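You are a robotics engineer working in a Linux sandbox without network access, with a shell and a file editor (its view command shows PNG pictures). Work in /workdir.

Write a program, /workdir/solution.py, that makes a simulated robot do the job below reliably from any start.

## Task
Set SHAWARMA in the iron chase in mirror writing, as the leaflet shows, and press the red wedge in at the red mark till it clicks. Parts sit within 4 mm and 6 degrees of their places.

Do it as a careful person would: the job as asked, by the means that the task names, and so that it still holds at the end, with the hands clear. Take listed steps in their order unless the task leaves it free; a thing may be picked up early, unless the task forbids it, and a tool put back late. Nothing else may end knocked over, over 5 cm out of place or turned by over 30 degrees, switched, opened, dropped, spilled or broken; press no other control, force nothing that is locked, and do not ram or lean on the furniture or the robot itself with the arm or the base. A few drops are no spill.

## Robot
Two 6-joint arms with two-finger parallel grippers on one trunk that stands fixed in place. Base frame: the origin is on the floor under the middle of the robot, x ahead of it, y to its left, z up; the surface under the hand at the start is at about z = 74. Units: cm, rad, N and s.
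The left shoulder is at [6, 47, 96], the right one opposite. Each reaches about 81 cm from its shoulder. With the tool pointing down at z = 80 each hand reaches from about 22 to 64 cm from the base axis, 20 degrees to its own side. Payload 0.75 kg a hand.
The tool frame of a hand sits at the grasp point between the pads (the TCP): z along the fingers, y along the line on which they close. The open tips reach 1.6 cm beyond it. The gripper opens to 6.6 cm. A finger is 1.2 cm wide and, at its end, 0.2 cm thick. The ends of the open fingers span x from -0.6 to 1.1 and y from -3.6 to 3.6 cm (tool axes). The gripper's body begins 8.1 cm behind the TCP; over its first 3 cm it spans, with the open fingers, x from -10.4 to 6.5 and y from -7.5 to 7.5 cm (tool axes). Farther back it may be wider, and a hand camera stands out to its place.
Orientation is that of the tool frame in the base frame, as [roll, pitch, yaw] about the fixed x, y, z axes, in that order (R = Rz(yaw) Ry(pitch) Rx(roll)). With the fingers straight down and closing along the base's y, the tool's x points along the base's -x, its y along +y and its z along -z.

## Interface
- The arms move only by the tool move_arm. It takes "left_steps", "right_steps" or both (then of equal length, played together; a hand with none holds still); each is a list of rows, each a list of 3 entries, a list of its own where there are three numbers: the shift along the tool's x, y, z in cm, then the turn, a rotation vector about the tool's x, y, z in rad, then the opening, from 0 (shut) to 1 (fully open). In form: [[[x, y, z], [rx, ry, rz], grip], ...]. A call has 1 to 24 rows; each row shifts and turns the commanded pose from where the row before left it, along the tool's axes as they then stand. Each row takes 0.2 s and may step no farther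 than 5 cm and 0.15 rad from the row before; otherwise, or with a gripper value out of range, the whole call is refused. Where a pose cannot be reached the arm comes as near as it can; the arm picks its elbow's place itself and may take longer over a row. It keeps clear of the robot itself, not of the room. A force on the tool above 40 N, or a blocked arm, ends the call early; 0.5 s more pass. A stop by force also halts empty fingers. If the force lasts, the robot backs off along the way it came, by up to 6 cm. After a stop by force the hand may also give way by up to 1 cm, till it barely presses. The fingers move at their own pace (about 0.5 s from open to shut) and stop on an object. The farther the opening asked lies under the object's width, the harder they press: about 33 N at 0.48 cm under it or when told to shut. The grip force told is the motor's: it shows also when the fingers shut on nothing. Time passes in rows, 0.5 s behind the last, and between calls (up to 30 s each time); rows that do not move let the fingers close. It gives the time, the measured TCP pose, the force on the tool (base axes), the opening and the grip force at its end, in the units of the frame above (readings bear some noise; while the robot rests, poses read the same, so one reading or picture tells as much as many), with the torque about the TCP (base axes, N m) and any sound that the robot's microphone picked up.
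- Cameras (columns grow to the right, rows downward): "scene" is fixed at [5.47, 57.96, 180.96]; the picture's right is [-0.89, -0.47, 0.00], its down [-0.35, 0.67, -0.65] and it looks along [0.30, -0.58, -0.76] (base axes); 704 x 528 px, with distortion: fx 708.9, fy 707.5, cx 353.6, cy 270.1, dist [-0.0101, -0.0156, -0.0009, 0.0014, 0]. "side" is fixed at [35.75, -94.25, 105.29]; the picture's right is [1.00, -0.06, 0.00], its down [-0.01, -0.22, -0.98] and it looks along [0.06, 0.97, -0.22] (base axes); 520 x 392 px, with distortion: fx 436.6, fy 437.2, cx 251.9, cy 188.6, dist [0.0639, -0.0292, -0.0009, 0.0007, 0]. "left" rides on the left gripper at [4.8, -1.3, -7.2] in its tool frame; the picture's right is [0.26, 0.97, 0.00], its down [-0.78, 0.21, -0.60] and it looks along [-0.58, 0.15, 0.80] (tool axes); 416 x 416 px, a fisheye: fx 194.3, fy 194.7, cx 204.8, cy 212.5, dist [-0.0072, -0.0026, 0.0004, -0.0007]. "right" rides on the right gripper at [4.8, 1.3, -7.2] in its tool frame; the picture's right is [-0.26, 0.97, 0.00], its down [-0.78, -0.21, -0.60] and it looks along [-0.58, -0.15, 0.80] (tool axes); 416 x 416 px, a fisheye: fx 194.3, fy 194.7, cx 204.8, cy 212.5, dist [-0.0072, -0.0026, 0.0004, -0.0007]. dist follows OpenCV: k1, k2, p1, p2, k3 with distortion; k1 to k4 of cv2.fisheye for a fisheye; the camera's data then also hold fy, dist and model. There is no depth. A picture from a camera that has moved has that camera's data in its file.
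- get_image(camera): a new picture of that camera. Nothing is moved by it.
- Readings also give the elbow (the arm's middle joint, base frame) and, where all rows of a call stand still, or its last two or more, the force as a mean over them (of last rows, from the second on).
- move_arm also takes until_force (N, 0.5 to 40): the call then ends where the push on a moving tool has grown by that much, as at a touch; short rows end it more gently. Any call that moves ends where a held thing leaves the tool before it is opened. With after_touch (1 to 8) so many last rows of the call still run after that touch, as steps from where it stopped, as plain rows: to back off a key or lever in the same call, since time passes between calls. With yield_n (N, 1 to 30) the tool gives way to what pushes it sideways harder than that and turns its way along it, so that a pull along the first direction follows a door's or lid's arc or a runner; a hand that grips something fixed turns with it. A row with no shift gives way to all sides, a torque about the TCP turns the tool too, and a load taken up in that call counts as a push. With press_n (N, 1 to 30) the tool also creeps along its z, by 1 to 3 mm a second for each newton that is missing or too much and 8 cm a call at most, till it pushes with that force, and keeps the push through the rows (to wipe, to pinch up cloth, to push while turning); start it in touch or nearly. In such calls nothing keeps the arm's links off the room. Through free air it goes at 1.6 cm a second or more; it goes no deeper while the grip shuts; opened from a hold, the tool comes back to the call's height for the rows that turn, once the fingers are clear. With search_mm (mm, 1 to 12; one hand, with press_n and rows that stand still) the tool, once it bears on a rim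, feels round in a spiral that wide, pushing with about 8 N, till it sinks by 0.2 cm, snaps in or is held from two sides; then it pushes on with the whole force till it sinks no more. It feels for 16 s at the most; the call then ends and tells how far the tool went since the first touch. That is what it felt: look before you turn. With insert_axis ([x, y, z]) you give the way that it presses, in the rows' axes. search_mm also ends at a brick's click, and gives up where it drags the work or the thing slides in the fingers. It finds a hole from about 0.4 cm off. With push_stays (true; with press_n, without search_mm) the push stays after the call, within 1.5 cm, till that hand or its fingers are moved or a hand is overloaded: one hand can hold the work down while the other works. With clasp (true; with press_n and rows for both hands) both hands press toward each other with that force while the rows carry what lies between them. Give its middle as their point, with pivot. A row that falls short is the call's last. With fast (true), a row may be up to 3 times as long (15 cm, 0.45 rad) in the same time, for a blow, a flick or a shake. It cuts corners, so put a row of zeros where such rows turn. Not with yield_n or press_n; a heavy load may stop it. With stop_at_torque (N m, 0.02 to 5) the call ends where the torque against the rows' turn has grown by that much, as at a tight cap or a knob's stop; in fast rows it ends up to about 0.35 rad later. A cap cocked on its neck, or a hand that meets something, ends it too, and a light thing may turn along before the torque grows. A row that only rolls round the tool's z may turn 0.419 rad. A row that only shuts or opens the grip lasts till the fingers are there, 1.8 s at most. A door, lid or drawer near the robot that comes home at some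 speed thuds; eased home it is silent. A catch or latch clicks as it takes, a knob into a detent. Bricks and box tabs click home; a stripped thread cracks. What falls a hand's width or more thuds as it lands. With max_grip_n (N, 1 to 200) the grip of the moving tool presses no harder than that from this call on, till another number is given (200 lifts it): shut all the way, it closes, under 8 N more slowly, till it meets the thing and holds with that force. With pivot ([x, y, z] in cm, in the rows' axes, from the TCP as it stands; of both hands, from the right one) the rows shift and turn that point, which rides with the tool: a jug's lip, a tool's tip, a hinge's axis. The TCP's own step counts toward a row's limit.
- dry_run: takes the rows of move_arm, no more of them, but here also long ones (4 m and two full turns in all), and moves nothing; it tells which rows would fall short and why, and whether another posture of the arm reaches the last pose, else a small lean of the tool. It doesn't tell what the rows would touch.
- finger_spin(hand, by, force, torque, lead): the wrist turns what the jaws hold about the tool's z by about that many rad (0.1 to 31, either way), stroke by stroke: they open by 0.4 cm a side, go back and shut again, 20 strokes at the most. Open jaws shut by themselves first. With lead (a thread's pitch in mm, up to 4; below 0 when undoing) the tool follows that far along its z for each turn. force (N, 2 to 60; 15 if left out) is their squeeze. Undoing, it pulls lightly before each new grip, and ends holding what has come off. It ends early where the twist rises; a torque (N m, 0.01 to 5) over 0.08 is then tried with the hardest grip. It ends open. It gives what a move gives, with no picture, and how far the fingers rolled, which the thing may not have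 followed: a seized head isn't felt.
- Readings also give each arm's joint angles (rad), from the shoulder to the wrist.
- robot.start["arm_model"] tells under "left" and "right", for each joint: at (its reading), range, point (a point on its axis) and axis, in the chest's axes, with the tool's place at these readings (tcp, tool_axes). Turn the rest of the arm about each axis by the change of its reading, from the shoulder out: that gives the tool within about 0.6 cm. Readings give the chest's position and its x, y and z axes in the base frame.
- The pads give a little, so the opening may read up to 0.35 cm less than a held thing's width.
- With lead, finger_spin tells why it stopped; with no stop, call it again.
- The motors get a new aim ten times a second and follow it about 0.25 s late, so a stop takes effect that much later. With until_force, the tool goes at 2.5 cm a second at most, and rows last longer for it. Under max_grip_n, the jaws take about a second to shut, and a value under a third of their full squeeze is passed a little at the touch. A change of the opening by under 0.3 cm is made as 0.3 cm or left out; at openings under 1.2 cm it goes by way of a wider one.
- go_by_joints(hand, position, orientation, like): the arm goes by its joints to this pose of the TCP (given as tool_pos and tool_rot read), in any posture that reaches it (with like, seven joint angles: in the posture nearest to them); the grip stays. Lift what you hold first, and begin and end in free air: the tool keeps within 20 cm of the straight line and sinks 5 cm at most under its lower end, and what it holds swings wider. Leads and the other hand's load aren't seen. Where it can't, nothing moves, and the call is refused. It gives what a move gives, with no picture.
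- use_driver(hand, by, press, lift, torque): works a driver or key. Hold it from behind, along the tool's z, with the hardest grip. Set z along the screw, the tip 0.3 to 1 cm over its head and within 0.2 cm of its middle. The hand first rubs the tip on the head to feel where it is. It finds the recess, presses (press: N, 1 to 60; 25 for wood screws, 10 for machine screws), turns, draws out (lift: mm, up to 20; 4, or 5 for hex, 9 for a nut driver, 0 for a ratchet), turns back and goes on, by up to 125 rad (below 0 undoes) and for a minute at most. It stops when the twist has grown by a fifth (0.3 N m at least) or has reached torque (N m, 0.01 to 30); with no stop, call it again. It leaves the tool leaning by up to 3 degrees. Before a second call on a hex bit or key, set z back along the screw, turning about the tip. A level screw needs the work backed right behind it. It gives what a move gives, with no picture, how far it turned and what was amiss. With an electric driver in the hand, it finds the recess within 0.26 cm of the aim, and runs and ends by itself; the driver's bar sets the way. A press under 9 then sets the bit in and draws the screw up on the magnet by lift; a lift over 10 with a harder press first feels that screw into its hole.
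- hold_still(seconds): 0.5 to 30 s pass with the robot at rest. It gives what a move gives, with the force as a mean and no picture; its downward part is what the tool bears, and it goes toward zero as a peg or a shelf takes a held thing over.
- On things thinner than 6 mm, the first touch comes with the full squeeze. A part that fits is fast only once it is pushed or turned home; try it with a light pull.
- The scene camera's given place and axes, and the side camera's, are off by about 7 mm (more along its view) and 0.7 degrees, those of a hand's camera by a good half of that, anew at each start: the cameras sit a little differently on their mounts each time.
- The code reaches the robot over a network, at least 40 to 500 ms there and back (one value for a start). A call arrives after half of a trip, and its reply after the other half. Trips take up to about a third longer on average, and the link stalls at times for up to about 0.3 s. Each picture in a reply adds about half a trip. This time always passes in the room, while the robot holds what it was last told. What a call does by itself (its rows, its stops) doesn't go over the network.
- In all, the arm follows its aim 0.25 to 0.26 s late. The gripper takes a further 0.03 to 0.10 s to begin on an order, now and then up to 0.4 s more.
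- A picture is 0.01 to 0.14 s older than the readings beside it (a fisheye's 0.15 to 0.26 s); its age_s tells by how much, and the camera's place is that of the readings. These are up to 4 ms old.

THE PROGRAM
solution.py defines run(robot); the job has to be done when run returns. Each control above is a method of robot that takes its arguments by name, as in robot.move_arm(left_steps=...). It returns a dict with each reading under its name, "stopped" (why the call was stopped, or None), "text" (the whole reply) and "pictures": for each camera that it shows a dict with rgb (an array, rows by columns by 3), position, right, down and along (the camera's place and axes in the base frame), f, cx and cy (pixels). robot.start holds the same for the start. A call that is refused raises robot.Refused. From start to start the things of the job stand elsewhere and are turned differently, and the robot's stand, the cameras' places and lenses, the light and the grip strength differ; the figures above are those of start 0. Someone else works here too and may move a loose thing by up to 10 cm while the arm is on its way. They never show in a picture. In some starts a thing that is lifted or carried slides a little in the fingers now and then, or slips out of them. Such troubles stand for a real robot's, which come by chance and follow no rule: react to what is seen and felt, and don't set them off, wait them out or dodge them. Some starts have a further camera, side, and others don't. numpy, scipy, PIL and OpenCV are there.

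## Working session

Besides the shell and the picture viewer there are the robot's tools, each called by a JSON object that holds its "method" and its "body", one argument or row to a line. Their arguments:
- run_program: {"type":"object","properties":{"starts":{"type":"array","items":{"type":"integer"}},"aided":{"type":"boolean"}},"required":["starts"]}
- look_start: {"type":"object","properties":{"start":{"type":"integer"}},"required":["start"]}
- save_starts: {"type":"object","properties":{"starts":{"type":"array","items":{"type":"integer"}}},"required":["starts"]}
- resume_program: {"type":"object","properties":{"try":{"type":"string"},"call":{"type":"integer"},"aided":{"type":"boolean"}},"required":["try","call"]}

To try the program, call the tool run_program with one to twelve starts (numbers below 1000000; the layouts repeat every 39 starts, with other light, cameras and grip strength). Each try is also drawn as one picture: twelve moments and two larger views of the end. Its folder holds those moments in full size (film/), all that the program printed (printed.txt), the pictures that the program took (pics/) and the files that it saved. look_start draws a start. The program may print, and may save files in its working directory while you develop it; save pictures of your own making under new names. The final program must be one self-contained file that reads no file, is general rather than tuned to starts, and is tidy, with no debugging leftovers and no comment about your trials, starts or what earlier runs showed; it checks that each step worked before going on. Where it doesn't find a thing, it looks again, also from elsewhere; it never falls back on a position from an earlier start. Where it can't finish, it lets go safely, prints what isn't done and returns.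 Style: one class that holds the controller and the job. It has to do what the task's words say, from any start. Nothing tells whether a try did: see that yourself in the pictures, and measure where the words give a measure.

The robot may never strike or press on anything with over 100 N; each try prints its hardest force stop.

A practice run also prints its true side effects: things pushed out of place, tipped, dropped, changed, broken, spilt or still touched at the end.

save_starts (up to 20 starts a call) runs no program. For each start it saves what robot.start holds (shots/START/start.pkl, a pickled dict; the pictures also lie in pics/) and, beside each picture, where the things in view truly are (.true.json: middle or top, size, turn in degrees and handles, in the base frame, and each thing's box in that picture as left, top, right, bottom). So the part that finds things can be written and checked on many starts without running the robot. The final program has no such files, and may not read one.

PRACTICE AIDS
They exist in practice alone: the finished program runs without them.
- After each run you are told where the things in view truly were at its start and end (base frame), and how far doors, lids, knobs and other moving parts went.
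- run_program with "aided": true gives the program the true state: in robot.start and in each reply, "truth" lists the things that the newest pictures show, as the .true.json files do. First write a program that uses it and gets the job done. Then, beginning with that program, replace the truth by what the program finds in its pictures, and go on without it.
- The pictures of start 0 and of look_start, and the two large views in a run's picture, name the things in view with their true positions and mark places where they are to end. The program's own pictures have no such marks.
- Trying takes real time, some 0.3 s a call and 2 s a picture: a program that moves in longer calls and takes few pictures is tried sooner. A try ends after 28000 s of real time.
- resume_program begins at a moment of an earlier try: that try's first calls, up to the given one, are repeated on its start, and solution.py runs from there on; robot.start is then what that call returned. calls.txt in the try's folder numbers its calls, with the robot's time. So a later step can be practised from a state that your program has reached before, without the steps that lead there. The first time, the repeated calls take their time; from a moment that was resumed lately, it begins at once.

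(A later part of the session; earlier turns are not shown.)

```bash
cd /workdir && cat src/1_geo.py src/2_see.py
```

```text
"""Sets SHAWARMA in the iron chase and locks it with the red wedge.

Places are in the kit's frame (cm, rad): its origin lies on the board under the middle of the chase,
y runs along the channel toward the red mark, and z is up. Each hand picture is fitted to the edges of
board and chase, which also teaches each arm how its true pose differs from its readings.
"""
from functools import lru_cache
from itertools import product
from types import SimpleNamespace as Record

import cv2
import numpy as np
from scipy.optimize import least_squares
from scipy.spatial import ConvexHull
from scipy.spatial.transform import Rotation

WORD = "SHAWARMA"
WEDGE, BLANKS = "wedge", {"narrow block": 2.15, "middling block": 2.6, "wide block": 3.2}
WIDTH = {"S": 2.0, "H": 2.4, "A": 2.6, "W": 3.4, "R": 2.2, "M": 3.0, "E": 1.8, "N": 2.8, WEDGE: 1.6, **BLANKS}
LENGTH, BODY, RELIEF = 3.6, 2.15, 0.15
KNOB, WEDGE_TOP = (1.15, 2.64), 3.8
BOARD = np.array([[-20.0, -31.0, -1.2], [14.0, 31.0, 0.0]])
CHASE = np.array([[-3.73, -13.09, 0.0], [3.73, 13.09, 2.23]])
CHANNEL = np.array([[-1.88, -11.37, 1.2], [1.88, 11.37, 2.3]])
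MARK = np.array([[-1.43, 11.70, 2.22], [1.43, 12.78, 2.24]])
TABLE, FLOOR, RIM = BOARD[0, 2], CHANNEL[0, 2], CHANNEL[1, 2]
TABLE_HEIGHT = 74.0

UPPER_ARM, FOREARM, HAND = np.array([5.955, 0.0, 30.0]), 30.0, 19.974
JOINT_RANGE = np.array([[-3.05, -1.81, 0.04, -3.05, -1.83, -3.05], [3.05, 1.22, 3.10, 3.05, 2.19, 3.05]])
FINGER = ([[0.82, 0, 1.6], [0.82, 0.2, 1.6], [-0.15, 0, 1.6], [-0.15, 0.2, 1.6],
           [-2.7, 0.7, -5.4], [-2.7, 2.6, -5.4], [2, 2.6, -4], [2, 0.55, -4]],
          [[x, y, z] for x, z in ((2, -4), (2.75, -4.4), (2.95, -5), (2.4, -6.2), (-2.7, -5.4)) for y in (0.6, 2.9)])
X, Y, Z = np.eye(3)


# Poses and kinematics

def turn(axis, angle):
    """Rotations about coordinate axis 0, 1 or 2."""
    i, j = (axis + 1) % 3, (axis + 2) % 3
    R = np.zeros(np.shape(angle) + (3, 3))
    R[..., axis, axis] = 1
    R[..., i, i] = R[..., j, j] = np.cos(angle)
    R[..., j, i], R[..., i, j] = np.sin(angle), -np.sin(angle)
    return R


def pose(R=np.eye(3), p=(0, 0, 0)):
    T = np.zeros(np.broadcast_shapes(R.shape[:-2], np.shape(p)[:-1]) + (4, 4))
    T[..., :3, :3], T[..., :3, 3], T[..., 3, 3] = R, p, 1
    return T


def shift(p):
    return pose(p=p)


def inverse(T):
    R = np.swapaxes(T[..., :3, :3], -1, -2)
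    return pose(R, -(R @ T[..., :3, 3:])[..., 0])


def carry(T, points):
    """Points (n by 3) under one pose or a stack of poses."""
    return np.asarray(points) @ np.swapaxes(T[..., :3, :3], -1, -2) + T[..., None, :3, 3]


def from_twist(twist):
    return pose(Rotation.from_rotvec(twist[3:]).as_matrix(), twist[:3])


def twist_between(A, B):
    """Shift and rotation vector, in the axes of A, that lead to B."""
    D = inverse(A) @ B
    return np.r_[D[:3, 3], Rotation.from_matrix(D[:3, :3]).as_rotvec()]


def norm(v):
    return np.linalg.norm(v, axis=-1)


def unit(v):
    return v / (norm(v)[..., None] + 1e-12)


def corners(box):
    return np.array(list(product(*np.transpose(box))), float)


def square(count, step):
    """A level grid of points, count steps to each side of the origin."""
    x, y = np.meshgrid(*[np.arange(-count, count + 1) * step] * 2)
    return np.dstack([x, y, 0 * x])


def heading(v):
    return np.arctan2(v[..., 1], v[..., 0])


def links(q):
    """The tool's pose from the shoulder, and each joint's axis and a point on it."""
    waist = turn(2, q[0])
    upper = waist @ turn(1, q[1])
    fore = upper @ turn(1, q[2] - np.pi / 2) @ turn(0, q[3])
    R = fore @ turn(1, q[4]) @ turn(0, q[5]) @ turn(1, np.pi / 2)
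    elbow = upper @ UPPER_ARM
    wrist = elbow + FOREARM * fore[:, 0]
    axes = np.array([Z, waist[:, 1], waist[:, 1], fore[:, 0], fore[:, 1], R[:, 2]])
    return pose(R, wrist + HAND * R[:, 2]), axes, np.array([0 * Z, 0 * Z, elbow, wrist, wrist, wrist])


def levers(q):
    """How the tool point moves with each joint (6 by 3)."""
    tool, axes, points = links(q)
    return np.cross(axes, tool[:3, 3] - points)


def solve_joints(T):
    """Joint angles for tool poses given from the shoulder; the arm is straight where it falls short."""
    wrist = T[..., :3, 3] - HAND * T[..., :3, 2]
    reach, upper = norm(wrist), norm(UPPER_ARM)
    rise = np.arcsin(wrist[..., 2] / reach)
    at_shoulder = np.arccos(np.clip((upper ** 2 + reach ** 2 - FOREARM ** 2) / (2 * upper * reach), -1, 1))
    dip = np.arccos(np.clip((FOREARM ** 2 + reach ** 2 - upper ** 2) / (2 * FOREARM * reach), -1, 1)) - rise
    shoulder = np.arctan2(UPPER_ARM[2], UPPER_ARM[0]) - rise - at_shoulder
    M = turn(1, -dip) @ turn(2, -heading(wrist)) @ T[..., :3, :3] @ turn(1, -np.pi / 2)
    return np.stack([heading(wrist), shoulder, dip - shoulder + np.pi / 2, np.arctan2(M[..., 1, 0], -M[..., 2, 0]),
                     np.arccos(np.clip(M[..., 0, 0], -1, 1)), np.arctan2(M[..., 0, 1], M[..., 0, 2])], -1)


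# Shapes. An edge sample holds its point, its direction, the normals of the faces that meet there and
# its tint: weights on the log colours by which the inside exceeds the outside.

DARK, PALE, WARM = (-0.6, -0.9, -0.3), (0.6, 1.2, 0.3), (2.5, -2.5, 0.0)
GREY, RED = (-2.0, 0.0, 2.0), (1.8, -1.8, 0.0)
HALF_S = [(-0.38, 0.98), (-0.25, 1.1), (0, 1.17), (0.3, 1.05), (0.47, 0.8), (0.5, 0.5), (0.38, 0.2), (0.15, 0.04)]
STROKES = {
    "S": [HALF_S + [(-x, -y) for x, y in HALF_S[::-1]]],
    "H": [[(-0.78, -1.4), (-0.78, 1.4)], [(0.78, -1.4), (0.78, 1.4)], [(-0.78, 0), (0.78, 0)]],
    "A": [[(-0.87, -1.4), (0, 1.4), (0.87, -1.4)], [(-0.6, -0.6), (0.6, -0.6)]],
    "W": [[(-1.28, 1.4), (-0.6, -1.35), (0, 0.93), (0.6, -1.35), (1.28, 1.4)]],
    "R": [[(0.65, -1.4), (0.65, 1.4)], [(-0.03, -0.1), (-0.6, -1.4)],
          [(0.65, 1.18), (0, 1.18), (-0.33, 1.08), (-0.54, 0.84), (-0.6, 0.56), (-0.54, 0.28), (-0.33, 0.04),
           (0, -0.06), (0.65, -0.06)]],
    "M": [[(-1.05, -1.4), (-1.05, 1.4), (0, -0.68), (1.05, 1.4), (1.05, -1.4)]],
    "E": [[(0.42, -1.4), (0.42, 1.4)], [(0.4, 1.18), (-0.43, 1.18)], [(0.4, 0), (-0.3, 0)],
          [(0.4, -1.18), (-0.43, -1.18)]],
    "N": [[(-0.95, 1.4), (-0.95, -1.4), (0.95, 1.4), (0.95, -1.4)]],
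}
FACE_SCALE = 50
SURE = 0.8


def solid(vertices, step, tint):
    """A convex solid: its vertices, its planes and samples of its edges."""
    vertices = np.array(vertices, float)
    planes = np.unique(ConvexHull(vertices).equations.round(5) + 0.0, axis=0)
    touching = abs(vertices @ planes[:, :3].T + planes[:, 3]) < 1e-3
    edges = []
    for i, j in zip(*np.triu_indices(len(planes), 1)):
        ends = vertices[touching[:, i] & touching[:, j]]
        if len(ends) == 2:
            first, second = planes[i, :3], planes[j, :3]
            points = np.linspace(*ends, 2 * max(1, int(norm(ends[1] - ends[0]) / step)) + 1)[1::2]
            edges += [[point, unit(np.cross(first, second)), first, second, tint] for point in points]
    return Record(vertices=vertices, planes=[planes], edges=np.array(edges), one_colour=False)


def union(*solids, one_colour=False):
    return Record(vertices=np.vstack([s.vertices for s in solids]), planes=sum((s.planes for s in solids), []),
                  edges=np.vstack([s.edges for s in solids]), one_colour=one_colour)


def chase_shape(T=pose()):
    return union(solid(carry(T, corners(CHASE)), 0.45, GREY), solid(carry(T, corners(MARK)), 0.5, RED))


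def kit_shape(chase):
    return union(solid(corners(BOARD), 1.0, WARM), chase_shape(chase))


@lru_cache
def type_face(letter):
    """A picture of a block's face that is 1 on the mirrored letter."""
    face = np.zeros((4 * FACE_SCALE + 1,) * 2, np.uint8)
    for stroke in STROKES[letter]:
        cv2.polylines(face, [np.int32(np.round((np.array(stroke) + 2) * FACE_SCALE))], False, 1, int(0.44 * FACE_SCALE))
    face[abs(np.arange(len(face)) / FACE_SCALE - 2) > 1.4] = 0
    return face


def face_pattern(letter, points, blur):
    """The ink at points of a block's face, and which of the points lie on the face."""
    ink = sample(cv2.GaussianBlur(np.float32(type_face(letter)), None, blur * FACE_SCALE), (points + 2) * FACE_SCALE)
    return ink, (abs(points) < half_size(letter)[:2] - 0.05).all(-1)


def half_size(kind):
    """Half the size of a part's body. A part's frame lies in the middle of it, y along its length."""
    return np.array([WIDTH[kind], LENGTH, BODY]) / 2


@lru_cache
def part_shape(kind):
    half = half_size(kind)
    if kind == WEDGE:
        body = [[side * x, y, z] for side in (-1, 1) for y in (-half[1], half[1])
                for x, z in ((0.35, -half[2]), (half[0], 0.1), (half[0], half[2]))]
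        knob = [[-KNOB[0] / 2, -KNOB[1] / 2, half[2] - 0.3], [KNOB[0] / 2, KNOB[1] / 2, WEDGE_TOP - half[2]]]
        return union(solid(body, 0.25, RED), solid(corners(knob), 0.25, RED), one_colour=True)
    shape = solid(corners([-half, half]), 0.3, WARM)
    rim = [[point, np.cross(face, a + b), face, -face, PALE] for point, _, a, b, _ in shape.edges for face in (a, b)]
    if kind in STROKES:
        slope = np.gradient(cv2.GaussianBlur(np.float32(type_face(kind)), None, 3))
        for contour in cv2.findContours(type_face(kind), cv2.RETR_LIST, cv2.CHAIN_APPROX_NONE)[0]:
            for u, v in contour[::9, 0]:
                out = -unit(np.array([slope[1][v, u], slope[0][v, u], 0]))
                foot = np.array([u / FACE_SCALE - 2, v / FACE_SCALE - 2, half[2]])
                rim += [[foot + RELIEF * Z, np.cross(Z, out), Z, out, DARK], [foot, np.cross(Z, out), out, -Z, DARK]]
    shape.edges = np.vstack([shape.edges, rim])
    return shape


def finger_shape(opening):
    """The four long edges of the fingers that the hand's camera sees against the room."""
    edges = []
    for side in (-1, 1):
        for ends in ([[1.422, 1.432, -1.246], [0.894, 0.360, 1.315]], [[-0.368, 0.065, 0.957], [-2.398, 0.628, -4.607]]):
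            a, b = (np.array(ends) + Y * opening / 2) * [1, side, 1]
            edges += [[point, side * unit(b - a), -Z, Z, DARK] for point in np.linspace(a, b, 18)]
    return Record(planes=[], edges=np.array(edges))


def outline(shape, eye):
    """Points, directions and tints of the edges that show from the eye."""
    point, along, first, second, tint = shape.edges.transpose(1, 0, 2)
    ray = eye - point
    front = (ray * first).sum(1) > 0
    shown = front != ((ray * second).sum(1) > 0)
    for planes in shape.planes:
        rate = ray @ planes[:, :3].T + 1e-9
        crossing = -(point @ planes[:, :3].T + planes[:, 3] + 0.02) / rate
        entry = np.where(rate < 0, crossing, -1 if shape.one_colour else 0).max(1)
        shown &= entry >= np.where(rate > 0, crossing, 1).min(1)
    return point[shown], np.where(front[:, None], along, -along)[shown], tint[shown]


# Pictures

def make_view(picture):
    axes = Rotation.from_matrix(np.c_[picture["right"], picture["down"], picture["along"]]).as_matrix()
    view = Record(image=np.float32(picture["rgb"]), pose=pose(axes, picture["position"]), dist=picture["dist"],
                  focal=np.array([picture["f"], picture["fy"]]), centre=np.array([picture["cx"], picture["cy"]]))
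    rows, columns = np.indices(view.image.shape[:2])
    inside = np.hypot(columns - view.centre[0], rows - view.centre[1]) < 0.485 * len(rows)
    view.clear = np.float32(inside & (rows < 0.875 * len(rows)))
    return view


def project(view, points):
    local = (points - view.pose[:3, 3]) @ view.pose[:3, :3]
    radius = np.hypot(local[..., 0], local[..., 1]) + 1e-9
    angle = np.arctan2(radius, local[..., 2])
    bent = angle * np.polyval([*view.dist[3::-1], 1], np.minimum(angle, 1.4) ** 2)
    return local[..., :2] * (bent / radius)[..., None] * view.focal + view.centre


def sample(image, pixels):
    grid = np.float32(pixels).reshape(len(pixels), -1, 2)
    return cv2.remap(image, grid, None, cv2.INTER_LINEAR).reshape(np.shape(pixels)[:-1] + image.shape[2:])


def shows(view, points):
    return sample(view.clear, project(view, points)) > 0.99


def cover(view, vertices):
    """Marks what a convex solid hides in a view."""
    shares = np.linspace(0, 1, 5)[:, None, None, None]
    points = (shares * vertices[:, None] + (1 - shares) * vertices).reshape(-1, 3)
    hull = cv2.convexHull(np.int32(project(view, points).round()))
    cv2.fillConvexPoly(view.clear, hull, 0)
    cv2.polylines(view.clear, [hull], True, 0, 6)


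def from_above(view, height, middle, radius, scale):
    """A level plane as the view shows it: colours, where they are valid, and the points."""
    points = square(int(radius * scale), 1 / scale) + [middle[0], middle[1], height]
    pixels = project(view, points)
    return sample(view.image, pixels), sample(view.clear, pixels) > 0.99, points


def hues(colours):
    """Log ratios of red to green and of green to blue."""
    logs = np.log(colours + 4)
    return logs[..., 0] - logs[..., 1], logs[..., 1] - logs[..., 2]


def find_edges(view, points, along, tint, reach):
    """For each edge point the best edge across it in the picture: pixel, normal and weight."""
    pixels = project(view, points)
    tangent = unit(project(view, points + 0.01 * along) - pixels)
    normal = tangent[:, ::-1] * [-1, 1]
    steps = np.arange(-reach - 4, reach + 5)
    lines = pixels[:, None] + normal[:, None] * steps[:, None]
    profile = sum(sample(view.image, lines + k * tangent[:, None]) for k in (-1, 0, 1)) / 3
    inner, outer = (profile[:, 1:-7] + profile[:, 2:-6]) / 2, (profile[:, 6:-2] + profile[:, 7:-1]) / 2
    slope = norm(profile[:, 4:-2] - profile[:, 2:-4])
    before, here, after = slope[:, :-2], slope[:, 1:-1], slope[:, 2:]
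    fitting = np.clip(2 * (np.log((inner + 6) / (outer + 6)) * tint[:, None]).sum(2) - 0.7, 0, 1)
    score = fitting * here / (20 + (inner + outer).mean(2) / 2) * (here >= before) * (here > after)
    score *= np.exp(-0.5 * (steps[4:-4] / reach) ** 2) * sample(view.clear, lines[:, 4:-4])
    best = np.arange(len(points)), score.argmax(1)
    fine = 0.5 * (before - after)[best] / ((before - 2 * here + after)[best] - 1e-6)
    offset = steps[4:-4][best[1]] + np.clip(fine, -0.5, 0.5)
    return pixels + normal * offset[:, None], normal, np.clip(score[best] / 0.15, 0, 1) * (score[best] > 0.03)


def align(views, shape, guess, spread, reaches):
    """Fits a shape's pose to the edges in the views. Spread is the guess's covariance, in its own axes."""
    prior = np.linalg.inv(spread)
    fit = Record(pose=guess, weight=prior, found=0, support=0.0)
    for reach in reaches:
        tolerance, matches = 0.3 + 0.3 * reach, []
        for view in views:
            points, along, tint = outline(shape, (inverse(fit.pose) @ view.pose)[:3, 3])
            seen = shows(view, carry(fit.pose, points)) if len(points) else []
            if np.any(seen):
                matches.append((view, points[seen], *find_edges(
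                    view, carry(fit.pose, points[seen]), along[seen] @ fit.pose[:3, :3].T, tint[seen], reach)))
        for _ in range(3):
            fit.weight, pull, hits = prior, prior @ twist_between(fit.pose, guess), [False]
            for view, points, pixels, normal, weight in matches:
                nudged = carry(fit.pose, points + 1e-3 * np.array([0 * X, X, Y, Z])[:, None])
                miss = ((pixels - project(view, nudged)) * normal).sum(2)
                slope = (miss[0] - miss[1:]).T / 1e-3
                J = np.c_[slope, np.cross(points, slope)]
                trust = weight / (tolerance + miss[0] ** 2 / tolerance) ** 2
                fit.weight, pull = fit.weight + J.T @ (J * trust[:, None]), pull + J.T @ (trust * miss[0])
                hits += list((weight > 0.2) & (abs(miss[0]) < 1.2))
            fit.pose = fit.pose @ from_twist(np.linalg.solve(fit.weight, pull))
            fit.found, fit.support = sum(hits), np.mean(hits)
    return fit


def spread_of(*sigmas):
    return np.diag(np.square(sigmas))


def match_plan(evidence, points, plan, yaws):
    """The level pose at which a plan of weighted rectangles agrees best with the evidence, and how well."""
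    step = points[0, 1, 0] - points[0, 0, 0]
    size = int(max(norm(np.abs(box).max(0)) for box, _ in plan) / step) + 1
    padded = np.pad(np.float32(evidence), size)
    results = []
    for yaw in yaws:
        template = np.zeros((2 * size + 1,) * 2, np.float32)
        for box, weight in plan:
            outline_ = corners(box)[[0, 1, 3, 2]] @ turn(2, yaw)[:2, :2].T / step + size
            cv2.fillConvexPoly(template, np.int32(outline_.round()), weight)
        _, score, _, (u, v) = cv2.minMaxLoc(cv2.matchTemplate(padded, template, cv2.TM_CCORR))
        results.append((pose(turn(2, yaw), points[v, u]), score / abs(template).sum()))
    return max(results, key=lambda result: result[1])


def locate_kit(view):
    """The kit's rough pose in the frame of the view's pose, from the brown board round the grey chase."""
    colours, valid, points = from_above(view, TABLE_HEIGHT - TABLE, view.pose[:2, 3], 60, 2)
    brown = np.clip((hues(colours)[0] - 0.12) / 0.08, -1, 1) * valid
    plan = [(BOARD[:, :2] + [[-3], [3]], -1), (BOARD[:, :2], 0.5), (CHASE[:, :2], -2)]
    return match_plan(brown, points, plan, np.arange(-0.7, 0.71, 0.05))[0]


def locate_chase(view):
    """The rough pose of the grey chase on the brown board."""
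    colours, valid, points = from_above(view, RIM, (0, 0), 32, 3)
    grey = np.clip((0.12 - hues(colours)[0]) / 0.08, -1, 1) * valid * within(BOARD, points, -2)
    plan = [(CHASE[:, :2] + [[-2], [2]], -0.6), (CHASE[:, :2], 1), (CHANNEL[:, :2], 0)]
    return shift(-RIM * Z) @ match_plan(grey, points, plan, np.arange(-0.7, 0.71, 0.04))[0]


def locate_leaflet(view):
    """The pose of the middle of the leaflet's lower edge, where green table turns into white paper."""
    colours, valid, points = from_above(view, TABLE, (25, 0), 45, 3)
    u, v = hues(colours)
    paper = np.clip((u - 0.35 * v + 0.12) / 0.06, -1, 1) * (u < 0.12) * valid * (points[..., 0] > BOARD[1, 0])
    plan = [(np.array([[-2, -23], [3, 23]]), -1), (np.array([[0, -21], [3, 21]]), 0.7)]
    return match_plan(paper, points, plan, np.arange(-0.3, 0.31, 0.025))


# Parts

def within(box, points, margin=0.0):
    """Whether points lie over a box."""
    return ((points[..., :2] > box[0, :2] - margin) & (points[..., :2] < box[1, :2] + margin)).all(-1)


def ground(point):
    """The height of what a part over this point would stand on."""
    return next((top for box, top in ((CHANNEL, FLOOR), (CHASE, RIM), (BOARD, 0.0)) if within(box, point)), TABLE)


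def settled(kind, T):
    """The nearest pose in which the part lies flat on what is under it."""
    axis = abs(T[2, :3]).argmax()
    up = T[:3, axis] * np.sign(T[2, axis])
    R = Rotation.from_rotvec(unit(np.cross(up, Z)) * np.arccos(min(up[2], 1))).as_matrix() @ T[:3, :3]
    return pose(R, [*T[:2, 3], ground(T[:3, 3]) - (part_shape(kind).vertices @ R[2]).min()])


def woodiness(colours):
    """High on bare wood and low on ink, in glare and in shadow."""
    return np.log(colours + 6) @ np.float32([1, 0, -0.5])


def likeness(views, letter, T):
    """How much a block's face is like its letter, up to 1, in the views that show it; else None."""
    points = square(15, 0.12).reshape(-1, 3) + Z * (BODY + RELIEF) / 2
    ink, on_face = face_pattern(letter, points[:, :2], 0.07)
    scores = []
    for view in views:
        seen, facing = on_face & shows(view, carry(T, points)), unit((inverse(T) @ view.pose)[:3, 3] - Z * BODY / 2)[2]
        if seen.sum() > 0.7 * on_face.sum() and facing > 0.42:
            both = np.c_[woodiness(sample(view.image, project(view, carry(T, points[seen])))), -ink[seen]]
            shading = points[seen] @ np.linalg.lstsq(points[seen], both, rcond=None)[0]
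            scores.append((np.dot(*unit((both - shading).T)), facing))
    return np.average([s for s, _ in scores], weights=[w for _, w in scores]) if scores else None


def track(views, kind, guess, spread=spread_of(0.5, 0.5, 0.5, 0.15, 0.15, 0.15)):
    """The part as it fits the views best near the guess, flat if that fits as well. A score over SURE confirms it."""
    scale = views[-1].focal[0] / norm(guess[:3, 3] - views[-1].pose[:3, 3])
    play = scale * np.sqrt(spread[:3, :3].max())
    fit = free = align(views, part_shape(kind), guess, spread, [int(share * play) + 2 for share in (0.7, 0.35, 0.15, 0)])
    level = settled(kind, free.pose)
    off, upward = twist_between(free.pose, level), abs(level[2, :3]) > 0.7
    if norm(off[:3]) < 0.8 and norm(off[3:]) < 0.27:
        spread = spread_of(*np.where(upward, 0.06, 0.5), *np.where(upward, 0.15, 0.005))
        flat = align(views, part_shape(kind), level, spread, (int(0.3 * scale) + 2, 3, 2, 2))
        if flat.found > 0.85 * free.found and abs(flat.pose[2, 3] - level[2, 3]) < 0.35:
            fit = flat
    reading = likeness(views, kind, fit.pose) if kind in STROKES else None
    score = fit.support * (1.1 if kind == WEDGE else 1.5) if reading is None else reading
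    return Record(kind=kind, pose=fit.pose, score=score, read=reading is not None, scale=scale, examined=False,
                  flat=fit is not free, likely=score > SURE or score > 0.6 and fit.support > 0.55)


def merit(part):
    return part.score + 0.03 * part.flat - (part.kind in BLANKS)


def best_of(parts):
    return max((p for p in parts if p.score > SURE and p.read == (p.kind in STROKES)), key=merit, default=None)


def ink_spots(colours, valid, points):
    """The middles of dark strokes on bright wood."""
    green = cv2.GaussianBlur(colours[..., 1], None, 0.7)
    disc = cv2.getStructuringElement(cv2.MORPH_ELLIPSE, (13, 13))
    around = cv2.morphologyEx(green, cv2.MORPH_CLOSE, disc)
    u, v = hues(colours)
    wood = cv2.blur(np.float32((v > 0.15) & (u > -0.04) | (green > 235)), (13, 13))
    ink = np.clip((0.72 - green / (around + 1)) * 5, 0, 1) * valid * (wood > 0.12) * (u < 0.4)
    density = cv2.GaussianBlur(np.float32(ink), None, 8)
    spots = []
    for row, column in np.argwhere((density == cv2.dilate(density, np.ones((21, 21)))) & (density > 0.13)):
        window = np.s_[max(row - 28, 0):row + 29, max(column - 28, 0):column + 29]
        spot = points[row, column]
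        for _ in range(2):
            weight = ink[window] * (norm(points[window] - spot) < 2.1)
            spot = np.tensordot(weight, points[window]) / weight.sum()
        spots.append(spot)
    return spots


@lru_cache
def letter_bank():
    """Every letter at every turn as a small pattern, with the mask of its face."""
    spins = np.arange(36) * np.pi / 18
    points = square(12, 0.2).reshape(-1, 3) @ turn(2, spins)
    ink, masks = map(np.vstack, zip(*(face_pattern(letter, points[..., :2], 0.13) for letter in STROKES)))
    patterns = unit(masks * ((ink * masks).sum(1, keepdims=True) / masks.sum(1, keepdims=True) - ink))
    return list(product(STROKES, spins)), np.float32(patterns.T), np.float32(masks.T)


def read_letter(views, spot):
    """The block, flat, leaning or on its side, whose letter the last view shows toward the spot; or None."""
    view, (names, patterns, masks) = views[-1], letter_bank()
    eye, guesses = view.pose[:3, 3], []
    light = cv2.GaussianBlur(woodiness(view.image), None, 0.1 * view.focal[0] / norm(spot - eye))
    for tilt, ways, rise in ((0, 1, BODY), (0.5, 6, 2.6), (1.05, 8, 2.0), (np.pi / 2, 16, 1.2)):
        middle = spot + (eye - spot) * (ground(spot) + rise - spot[2]) / (eye - spot)[2]
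        for R in turn(2, np.arange(ways) * 2 * np.pi / ways) @ turn(1, tilt):
            if R[:, 2] @ unit(eye - spot) > 0.3:
                patch = sample(light, project(view, square(17, 0.2) @ R.T + middle))
                windows = np.lib.stride_tricks.sliding_window_view(patch - patch.mean(), (25, 25)).reshape(121, -1)
                variation = windows ** 2 @ masks - (windows @ masks) ** 2 / masks.sum(0)
                scores = windows @ patterns / np.sqrt(variation + 1e-3 * masks.sum(0))
                for first in range(0, len(names), 36):
                    at, i = np.unravel_index(scores[:, first:first + 36].argmax(), (121, 36))
                    letter, spin = names[first + i]
                    on_plane = pose(turn(2, spin), square(5, 0.2).reshape(-1, 3)[at] - Z * (BODY + RELIEF) / 2)
                    guesses.append((scores[at, first + i] - 0.03 * tilt, letter, pose(R, middle) @ on_plane))
    guesses.sort(key=lambda guess: -guess[0])
    return best_of(track(views, letter, T) for score, letter, T in guesses[:6] if score > max(0.62, guesses[0][0] - 0.12))


def patches(mask, points):
    """The outlines of those patches in a mask, seen from above at 10 px a cm, that have a part's size."""
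    mask = cv2.morphologyEx(np.uint8(mask), cv2.MORPH_OPEN, np.ones((7, 7)))
    contours = cv2.findContours(mask, cv2.RETR_EXTERNAL, cv2.CHAIN_APPROX_SIMPLE)[0]
    return [points[c[:, 0, 1], c[:, 0, 0]] for c in contours
            if 300 < cv2.contourArea(c) < 2500 and cv2.minEnclosingCircle(c)[1] < 42]


def red_patches(colours, valid, points):
    u, v = hues(colours)
    return patches((u - 0.6 * v > 0.22) & valid & ~within(MARK, points, 0.3), points)


def pale_patches(colours, valid, points, eye):
    """Bare wood: warm on the green table, or brighter than the board around it."""
    u, v = hues(colours)
    green = cv2.GaussianBlur(colours[..., 1], None, 1)
    bright = green > 1.22 * cv2.morphologyEx(green, cv2.MORPH_OPEN, np.ones((49, 49)))
    on_board = within(BOARD, eye + (points - eye) * eye[2] / (eye[2] - points[..., 2:]), 0.5)
    return patches(valid & (u > -0.03) & (u < 0.4) & ((v > 0.15) | (green > 235)) & (bright | ~on_board), points)


def fit_patch(views, kinds, patch):
    """The part of one of these kinds whose silhouette the last view shows as the patch; or None."""
    eye, guesses = views[-1].pose[:3, 3], []
    ways = turn(2, np.arange(24) * np.pi / 12)
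    tips = [turn(1, a) @ turn(0, b) for a in np.arange(6) * np.pi / 8 for b in (0, 0.4, np.pi / 2)]
    turns = (ways[:, None] @ np.array(tips)).reshape(-1, 3, 3)
    extent = (patch @ ways[:, :, 0].T).max(0)
    for kind in kinds:
        vertices = part_shape(kind).vertices @ turns.transpose(0, 2, 1)
        middle = patch.mean(0) * [1, 1, 0] + (ground(patch.mean(0)) - vertices[..., 2].min(1))[:, None] * Z
        for _ in range(3):
            rays = vertices + middle[:, None] - eye
            miss = extent - ((eye + rays * (patch[0, 2] - eye[2]) / rays[..., 2:]) @ ways[:, :, 0].T).max(1)
            middle = middle + miss @ ways[:, :, 0] / 12
        errors = norm(miss) - 0.15 * (abs(turns[:, 2]).max(1) > 0.999)
        guesses += [(errors[i], kind, pose(turns[i], middle[i])) for i in np.argsort(errors)[:16 // len(kinds)]]
    return best_of(track(views, kind, T) for error, kind, T in guesses if error < 1.6)


def find_parts(views, blanks, near=None):
    """The parts that the last view shows, fitted to all the views. Blanks are blocks whose letter is hidden."""
    eye = views[-1].pose[:3, 3]
    middle, radius = eye, min(1.4 * (eye[2] - BODY), 32)
    if near is not None:
        middle, radius = eye + (near - eye) * (BODY - eye[2]) / (near - eye)[2], 7
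    colours, valid, points = from_above(views[-1], BODY, middle, radius, 10)
    valid &= within(BOARD, points, 14)
    parts = [read_letter(views, spot) for spot in ink_spots(colours, valid, points)]
    parts += [fit_patch(views, [WEDGE], patch) for patch in red_patches(colours, valid, points)]
    parts = sorted(filter(None, parts), key=merit, reverse=True)
    for patch in pale_patches(colours, valid, points, eye) if blanks else []:
        if all(norm(patch.mean(0) - part.pose[:3, 3]) > 3 for part in parts):
            parts += filter(None, [fit_patch(views, BLANKS, patch)])
    return [part for i, part in enumerate(parts) if all(apart(part, other) > 1.6 for other in parts[:i])]


def apart(part, other):
    return norm(part.pose[:3, 3] - other.pose[:3, 3])
```

```bash
cd /workdir && cat src/3_arm.py src/9_dev.py
```

```text
# Arms. An arm's record holds its readings, its last command and what is known of its errors: where its
# shoulder is (base), joint offsets, sag for each cm of lever, and the tool's own offset.

LAG_MIDDLE = np.array([[0, 1.75, 5.5, 0, -0.3, 0], [0, 0.456, 0, 0.4, 0.4, 0]]) / 1000
LAG_FRICTION = np.array([[2.5, 8.35, 6.5, 4, 3.5, 3.2], [0, 0.225, 0, 0, 0, 0]]) / 1000
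ARM_SPREAD = spread_of(2.5, 2.5, 0.6, 0.02, 0.02, 0.06, *[0.035] * 6, *[3e-4] * 6, *[0.15] * 3, *[0.01] * 3)
ARM_DRIFT = spread_of(*[0] * 18, *[0.02] * 3, *[0.0012] * 3)
COMPLIANCE = 0.01 / np.array([100, 157, 200, 40, 40, 20])
DEAD_BAND = np.array([0.6, 1.5, 1.5, 2, 2, 4]) / 1000
REACH = 59.0
DOWN = turn(1, np.pi)
TIP = np.array([0.33, 0, 1.6])
FULL_OPENING, PLAY = 6.6, 1.1


def new_arm(name, side):
    shoulder = shift([6.0, 47.0 * side, 96.0])
    return Record(name=name, side=side, shoulder=shoulder, base=shoulder, offset=np.zeros(6), sag=np.zeros(6),
                  tool=pose(), spread=ARM_SPREAD, mount=None, q=None, seen_at=np.zeros(6), opening=None, force=None,
                  aim=None, grip=1.0, parked=False, trim=np.zeros((2, 6)), held=None, hold=None)


def bent(arm, q):
    return q + arm.offset + arm.sag * levers(q)[:, 2]


def tool_pose(arm, q=None):
    """Where the tool truly is at these joint readings, or now."""
    return arm.base @ links(bent(arm, arm.q if q is None else q))[0] @ arm.tool


def joints_for(arm, T):
    """The joint readings at which the tool truly has this pose."""
    true = solve_joints(inverse(arm.base) @ T @ inverse(arm.tool))
    return true - arm.offset - arm.sag * levers(true - arm.offset)[:, 2]


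def command(arm, q, way):
    """The pose to command so that the joints, moving this way or at rest, come to q despite weight and friction."""
    lever = -levers(q)[:, 2]
    friction = LAG_FRICTION[0] + LAG_FRICTION[1] * abs(lever)
    trim = (arm.trim[0] * (1 + way) + arm.trim[1] * (1 - way)) / 2
    return arm.shoulder @ links(q - LAG_MIDDLE[0] - LAG_MIDDLE[1] * lever + way * friction - trim)[0]


def adjoint(T):
    R = T[:3, :3]
    return np.block([[R, np.cross(np.eye(3), T[:3, 3]) @ R], [0 * R, R]])


def register(arm, view, kit):
    """Fits the view to the kit's edges and corrects the arm's errors by it. Tells how many edge points agree."""
    _, axes, points = links(bent(arm, arm.q))
    joints = adjoint(arm.base) @ np.c_[np.cross(points, axes), axes].T
    tool = tool_pose(arm)
    effect = np.c_[np.eye(6), joints, joints * levers(arm.q)[:, 2], adjoint(tool)]
    arm.spread, arm.seen_at = arm.spread + ARM_DRIFT * min(1, 0.2 + norm(arm.q - arm.seen_at)), arm.q
    spread = effect @ arm.spread @ effect.T
    view.pose = tool @ arm.mount
    fit = align([view], kit, pose(), spread, (6, 3, 2))
    if fit.support < 0.85:
        wider = align([view], kit, pose(), spread, (24, 16, 10, 6, 3, 2))
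        fit = wider if wider.found > fit.found + 8 else fit
    if fit.support < 0.45:
        return 0
    gain = arm.spread @ effect.T @ np.linalg.inv(spread)
    change = gain @ twist_between(fit.pose, pose())
    arm.spread = arm.spread - gain @ (spread - np.linalg.inv(fit.weight)) @ gain.T
    arm.base, arm.tool = from_twist(change[:6]) @ arm.base, arm.tool @ from_twist(change[18:])
    arm.offset, arm.sag = arm.offset + change[6:12], arm.sag + change[12:18]
    arm.base = from_twist(twist_between(inverse(tool) @ fit.pose, inverse(tool_pose(arm)))) @ arm.base
    view.pose = tool_pose(arm) @ arm.mount
    return fit.found


def stretch(arm, tools):
    """The way from the shoulder to the wrist."""
    return tools[..., :3, 3] - HAND * tools[..., :3, 2] - arm.base[:3, 3]


def raised(arm, T, height):
    """The pose lifted to at least this height, and drawn in as far as the arm's length asks."""
    T = shift(Z * max(0, height - T[2, 3])) @ T
    way = stretch(arm, T)
    return shift(-unit(way * [1, 1, 0]) * max(0, norm(way) - REACH)) @ T


def line(start, end, step):
    """Joint angles that take the tool along a straight line, easing in and out."""
    a, b = links(start)[0][:3, 3], links(end)[0][:3, 3]
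    count = int(1.5 * max(norm(b - a) / step, norm(end - start) / 0.13)) + 2
    shares = (1 - np.cos(np.pi * np.arange(1, count + 1) / count)) / 2
    path = [start + share * (end - start) for share in shares]
    exact = solve_joints(np.array([pose(links(q)[0][:3, :3], a + share * (b - a)) for q, share in zip(path, shares)]))
    return list(np.clip(path + (exact - path + np.pi) % (2 * np.pi) - np.pi, *JOINT_RANGE))


def rows_to(start, aims, grip):
    """Rows of move_arm that lead through these commanded poses."""
    rows = []
    for aim in aims:
        step = twist_between(start, aim)
        count = int(max(norm(step[:3]) / 4.9, norm(step[3:]) / 0.148)) + 1
        rows += [[Rotation.from_rotvec(-step[3:] * i / count).apply(step[:3] / count).tolist(),
                  (step[3:] / count).tolist(), grip] for i in range(count)]
        start = aim
    return rows


# Room to move

MAP_SCALE, MAP_CORNER, MAP_SIZE = 5, np.array([-60.0, -90.0]), (900, 600)
LEAFLET_SLOPE, LEAFLET_HALF, LEAFLET_HEIGHT = 1.98, 21.5, 27.0
MANNERS = [Record(back=back, roll=roll, cost=cost)
           for back, roll, cost in ((0.15, 0, 0), (0.5, 0, 4), (0.75, 0, 12), (0.3, 0.3, 16), (0.3, -0.3, 16))]
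PLATFORM = np.array([[-30.0, -62.0, 0.0], [18.0, 62.0, 84.0]])


def hand_points(opening):
    """Points on the fingers and points on the rest of the hand, in the tool's frame."""
    lower, upper = np.array(FINGER[0][:4]), np.array(FINGER[0])[[7, 6, 4, 5]]
    finger = np.vstack([lower + share * (upper - lower) for share in (0, 0.15, 0.35, 0.65, 1)]) + Y * opening / 2
    body = [[-10.4, 2.6, -9.4], [-7, 2.6, -8.1], [-3, 7.5, -8.1], [3, 7.5, -8.1], [6.5, 3.2, -7.2], [6.5, 0, -7.2],
            [-10.4, 0, -9.4], [3, 2.9 + opening / 2, -5], [-10.4, 2.6, -14], [5, 5, -20], [-5, 5, -20]]
    return [np.vstack([points, points * np.array([1, -1, 1])]) for points in (finger, body)]


def height_map(parts, chase, leaflet, robot_frame):
    """The height of all that is in the way, as it is and widened by a margin."""
    def paint(vertices):
        mask = np.zeros(MAP_SIZE, np.uint8)
        cv2.fillConvexPoly(mask, cv2.convexHull(np.int32(((vertices[:, :2] - MAP_CORNER) * MAP_SCALE).round())), 1)
        heights[mask > 0] = np.maximum(heights[mask > 0], vertices[:, 2].max())

    cells = np.dstack(np.indices(MAP_SIZE)[::-1]) / MAP_SCALE + MAP_CORNER
    depth, across = np.moveaxis((cells - leaflet[:2, 3]) @ leaflet[:2, :2], -1, 0)
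    heights = np.float32(TABLE + np.clip(depth * LEAFLET_SLOPE, 0, LEAFLET_HEIGHT) * (abs(across) < LEAFLET_HALF))
    for vertices in (corners(BOARD), carry(chase, corners(CHASE)), carry(robot_frame, corners(PLATFORM))):
        paint(vertices)
    for part in parts:
        paint(carry(part.pose, part_shape(part.kind).vertices) + RELIEF * Z)
    return [cv2.dilate(heights, cv2.getStructuringElement(cv2.MORPH_ELLIPSE, (size, size))) for size in (3, 7, 15)]


def headroom(heights, tools, points):
    """How high the lowest of the tool's points is over what lies under it."""
    points = carry(tools, points)
    cells = np.clip(((points[..., :2] - MAP_CORNER) * MAP_SCALE).round().astype(int), 0, np.array(MAP_SIZE[::-1]) - 1)
    return (points[..., 2] - heights[cells[..., 1], cells[..., 0]]).min(-1)


def effort(arm, tools, opening, room):
    """How awkward each of these tool poses is; infinite where it is out of reach or touches something."""
    cost = np.full(tools.shape[:-2], np.inf)
    near = (tools[..., 2, 2] < -0.6) & (norm(stretch(arm, tools)) < REACH)
    tools = tools[near]
    q = solve_joints(inverse(arm.base) @ tools @ inverse(arm.tool)) - arm.offset
    slack = np.minimum(q - JOINT_RANGE[0], JOINT_RANGE[1] - q).min(-1)
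    fingers, body = hand_points(opening)
    free = (headroom(room[0], tools, fingers) > 0.1) & (headroom(room[1], tools, body) > 0.6)
    tight = 2 * (headroom(room[1], tools, fingers) < 0.1) + 2 * (headroom(room[2], tools, body) < 1.5)
    strain = (np.maximum(norm(stretch(arm, tools)) - 54, 0) / 2.5) ** 2 + (np.arccos(-tools[:, 2, 2].clip(-1)) / 0.55) ** 2
    cost[near] = np.where(free & (slack > 0.1) & (q[:, 4] > 0.35), strain + tight + (slack < 0.25), np.inf)
    return cost


@lru_cache
def grasps(kind, back, roll=0.0):
    """Tool poses in a part's frame by closing axis (x, y), angle round it and side; the tips end back from its middle."""
    turns = np.array([[[turn(2, onto) @ turn(1, angle) @ turn(2, side) @ turn(0, roll) for side in (0, np.pi)]
                       for angle in np.arange(72) * np.pi / 36] for onto in (np.pi / 2, 0)])
    return pose(turns, Z * (0.15 if kind == WEDGE else 0)) @ shift(-TIP - back * Z)


def grasp_efforts(arms, kind, poses, room, manner=MANNERS[0]):
    """The effort of each grasp on a part, by arm, pose of the part, closing axis, angle and side."""
    tools = np.array(poses)[:, None, None, None] @ grasps(kind, manner.back, manner.roll)
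    return np.array([np.stack([effort(arm, tools[:, axis], 2 * half_size(kind)[axis] + PLAY, room) + 0.5 * (axis == 0)
                               for axis in (0, 1)], 1) for arm in arms]) + manner.cost


def leaning(yaws):
    """Turns of a tool that points down or leans any way."""
    leans = [turn(2, way) @ turn(1, tilt) @ turn(2, -way)
             for tilt in np.arange(1, 9) * 0.1 for way in np.arange(16) * np.pi / 8]
    return np.array([lean @ turn(2, yaw) @ DOWN for lean in [np.eye(3)] + leans for yaw in yaws])


# ---- development hooks ----
import pickle, time, traceback, os, sys
np.set_printoptions(precision=2, suppress=True, linewidth=220)
LOG = open(os.environ.get('DEVLOG', 'log.txt'), 'w'); TAPE = []; MOVES = []; NP = [0]
def log(*a): print(f'[{len(TAPE)}|{NP[0]-1}]', *a, file=LOG, flush=True)
def desc(p): return f"{p.kind}@{p.pose[:3,3]} yaw{np.degrees(heading(p.pose[:3,0])):.0f} t{np.degrees(np.arccos(min(1,p.pose[2,2]))):.0f} s{p.score:.2f}{'' if p.flat else ' NF'}{' X' if p.examined else ''}"
class Tape:
    def __init__(s, robot): s.r = robot; s.start = {k: v for k, v in robot.start.items() if k != 'pictures'}; s.Refused = robot.Refused
    def __getattr__(s, n):
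        def f(**k):
            try: r = getattr(s.r, n)(**k)
            except s.Refused as e:
                TAPE.append((n, str(e))); log('REFUSED', n, e); raise
            TAPE.append((n, r)); NP[0] += n == 'get_image'
            extra = [l for l in r['text'].split('\n') if not l.startswith(('time', 'left_', 'right_', 'chest', 'left joints', 'right joints', 'stops so far'))]
            if extra and n != 'get_image': log('TEXT', extra)
            return r
        return f
def wrap(name, after=None, before=None):
    f = getattr(Typesetter, name)
    def g(s, *a, **k):
        c = before(s, *a, **k) if before else None
        try: r = f(s, *a, **k)
        except InterruptedError as e:
            if name in ('pick', 'insert', 'check_hold'): log(' FAIL', name, e, desc(LAST[0]), [(a_.opening, a_.force) for a_ in s.arms if not a_.parked])
            raise
        if after: after(s, r, c, *a, **k)
        return r
    setattr(Typesetter, name, g)
_register, _track = register, track
def register(arm, view, kit):
    T = tool_pose(arm); n = _register(arm, view, kit); d = tool_pose(arm)[:3, 3] - T[:3, 3]
    if n == 0 or norm(d) > .12: log('  reg', arm.name, n, d)
    return n
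LAST = [None]
def track(*a, **k):
    r = _track(*a, **k)
    if sys._getframe(1).f_code.co_name == 'spot' or sys._getframe(2).f_code.co_name == 'check_hold': LAST[0] = r
    return r
wrap('survey', lambda s, r, c: log('SURVEY leaflet', s.leaflet[:2, 3], round(heading(s.leaflet[:3, 0]), 2), 'kit', [inverse(robot_frame(a))[:3, 3] for a in s.arms], *['\n     ' + desc(p) for p in s.parts]))
wrap('follow', lambda s, r, c, arm, path, free=True: MOVES.append(dict(h=arm.name, q0=c[0], trim=c[1], path=np.array(path), q=arm.q, free=free, held=bool(arm.held), j=s.reply[arm.name + '_joint angles'], f=arm.force)), lambda s, arm, *a, **k: (arm.q, arm.trim.copy()))
wrap('plan', lambda s, r, c, part, f: log('PLAN', ORDER[len(s.row)], desc(part), r.arm.name, 'span', r.span, 'back %.2f' % (r.hold[2, 3] - 1.6), 'roll %.1f' % twist_between(r.grasp, inverse(r.hold))[3], 'tilt %.0f' % np.degrees(np.arccos(min(1, -(part.pose @ r.grasp)[2, 2]))), 'reach %.1f' % norm(stretch(r.arm, part.pose @ r.grasp)), 'rest' if r.rest is not None else '', '' if r.rest is None else r.rest[:3, 3], '%.1fs' % (time.process_time() - c)), lambda *a: time.process_time())
wrap('pick', lambda s, r, c, part, st: log(' pick', r, desc(LAST[0]), 'moved', part.pose[:3, 3] - c, 'miss', tool_pose(st.arm)[:3, 3] - (part.pose @ st.grasp)[:3, 3], st.arm.opening), lambda s, part, st: part.pose[:3, 3].copy())
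wrap('check_hold', lambda s, r, c, arm, v: log('  hold', r, twist_between(c, arm.hold), '%.2f' % LAST[0].score, 'at', (inverse(s.chase) @ tool_pose(arm) @ arm.hold)[:3, 3], arm.force), lambda s, arm, v: arm.hold)
wrap('sweep', lambda s, r, c, arm, T, *a: log('  sweep', c, '->', tool_pose(arm)[:3, 3] - T[:3, 3], 'z', (tool_pose(arm) @ arm.hold)[2, 3].round(2), arm.force, 'reach %.1f' % norm(stretch(arm, T))), lambda s, arm, T, *a: tool_pose(arm)[:3, 3] - T[:3, 3])
wrap('let_go', lambda s, r, c, arm: log('  letgo at', c[0], c[1], '->', desc(r), 'seat', s.seats(len(s.row))[0, :3, 3], 'chase', s.chase[:2, 3]), lambda s, arm: ((tool_pose(arm) @ arm.hold)[:3, 3], arm.force))
wrap('insert')
wrap('check_row', lambda s, r, c: log('CHECKROW', len(s.row)))
wrap('find_chase', lambda s, r, c, a: log('FINDCHASE', s.chase[:2, 3]))
wrap('examine', lambda s, r, c, part: log('EXAMINE', desc(part), '->', [desc(p) for p in s.parts if apart(p, part) < 3]))
def _n(s, r, c, *a, **k):
    gone = [desc(p) for p in c if all(apart(p, o) > 1 or p.kind != o.kind for o in s.parts)]; new = [desc(p) for p in s.parts if all(apart(p, o) > 1 or p.kind != o.kind for o in c)]
    if NP[0] > 10 or gone: log(' notice gone', gone, 'new', new)
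wrap('notice', _n, lambda s, *a, **k: list(s.parts))
def run(robot):
    t = Tape(robot); t0 = time.time()
    try: Typesetter(t).run()
    except Exception: log(traceback.format_exc()); print(traceback.format_exc()[-300:])
    log('END cpu %.0f real %.0f' % (time.process_time(), time.time() - t0))
    for n, r in TAPE:
        if n == 'get_image':
            for p in r['pictures'].values(): p['rgb'] = None
    pickle.dump((t.start, TAPE, MOVES), open('tape.pkl', 'wb'))
```

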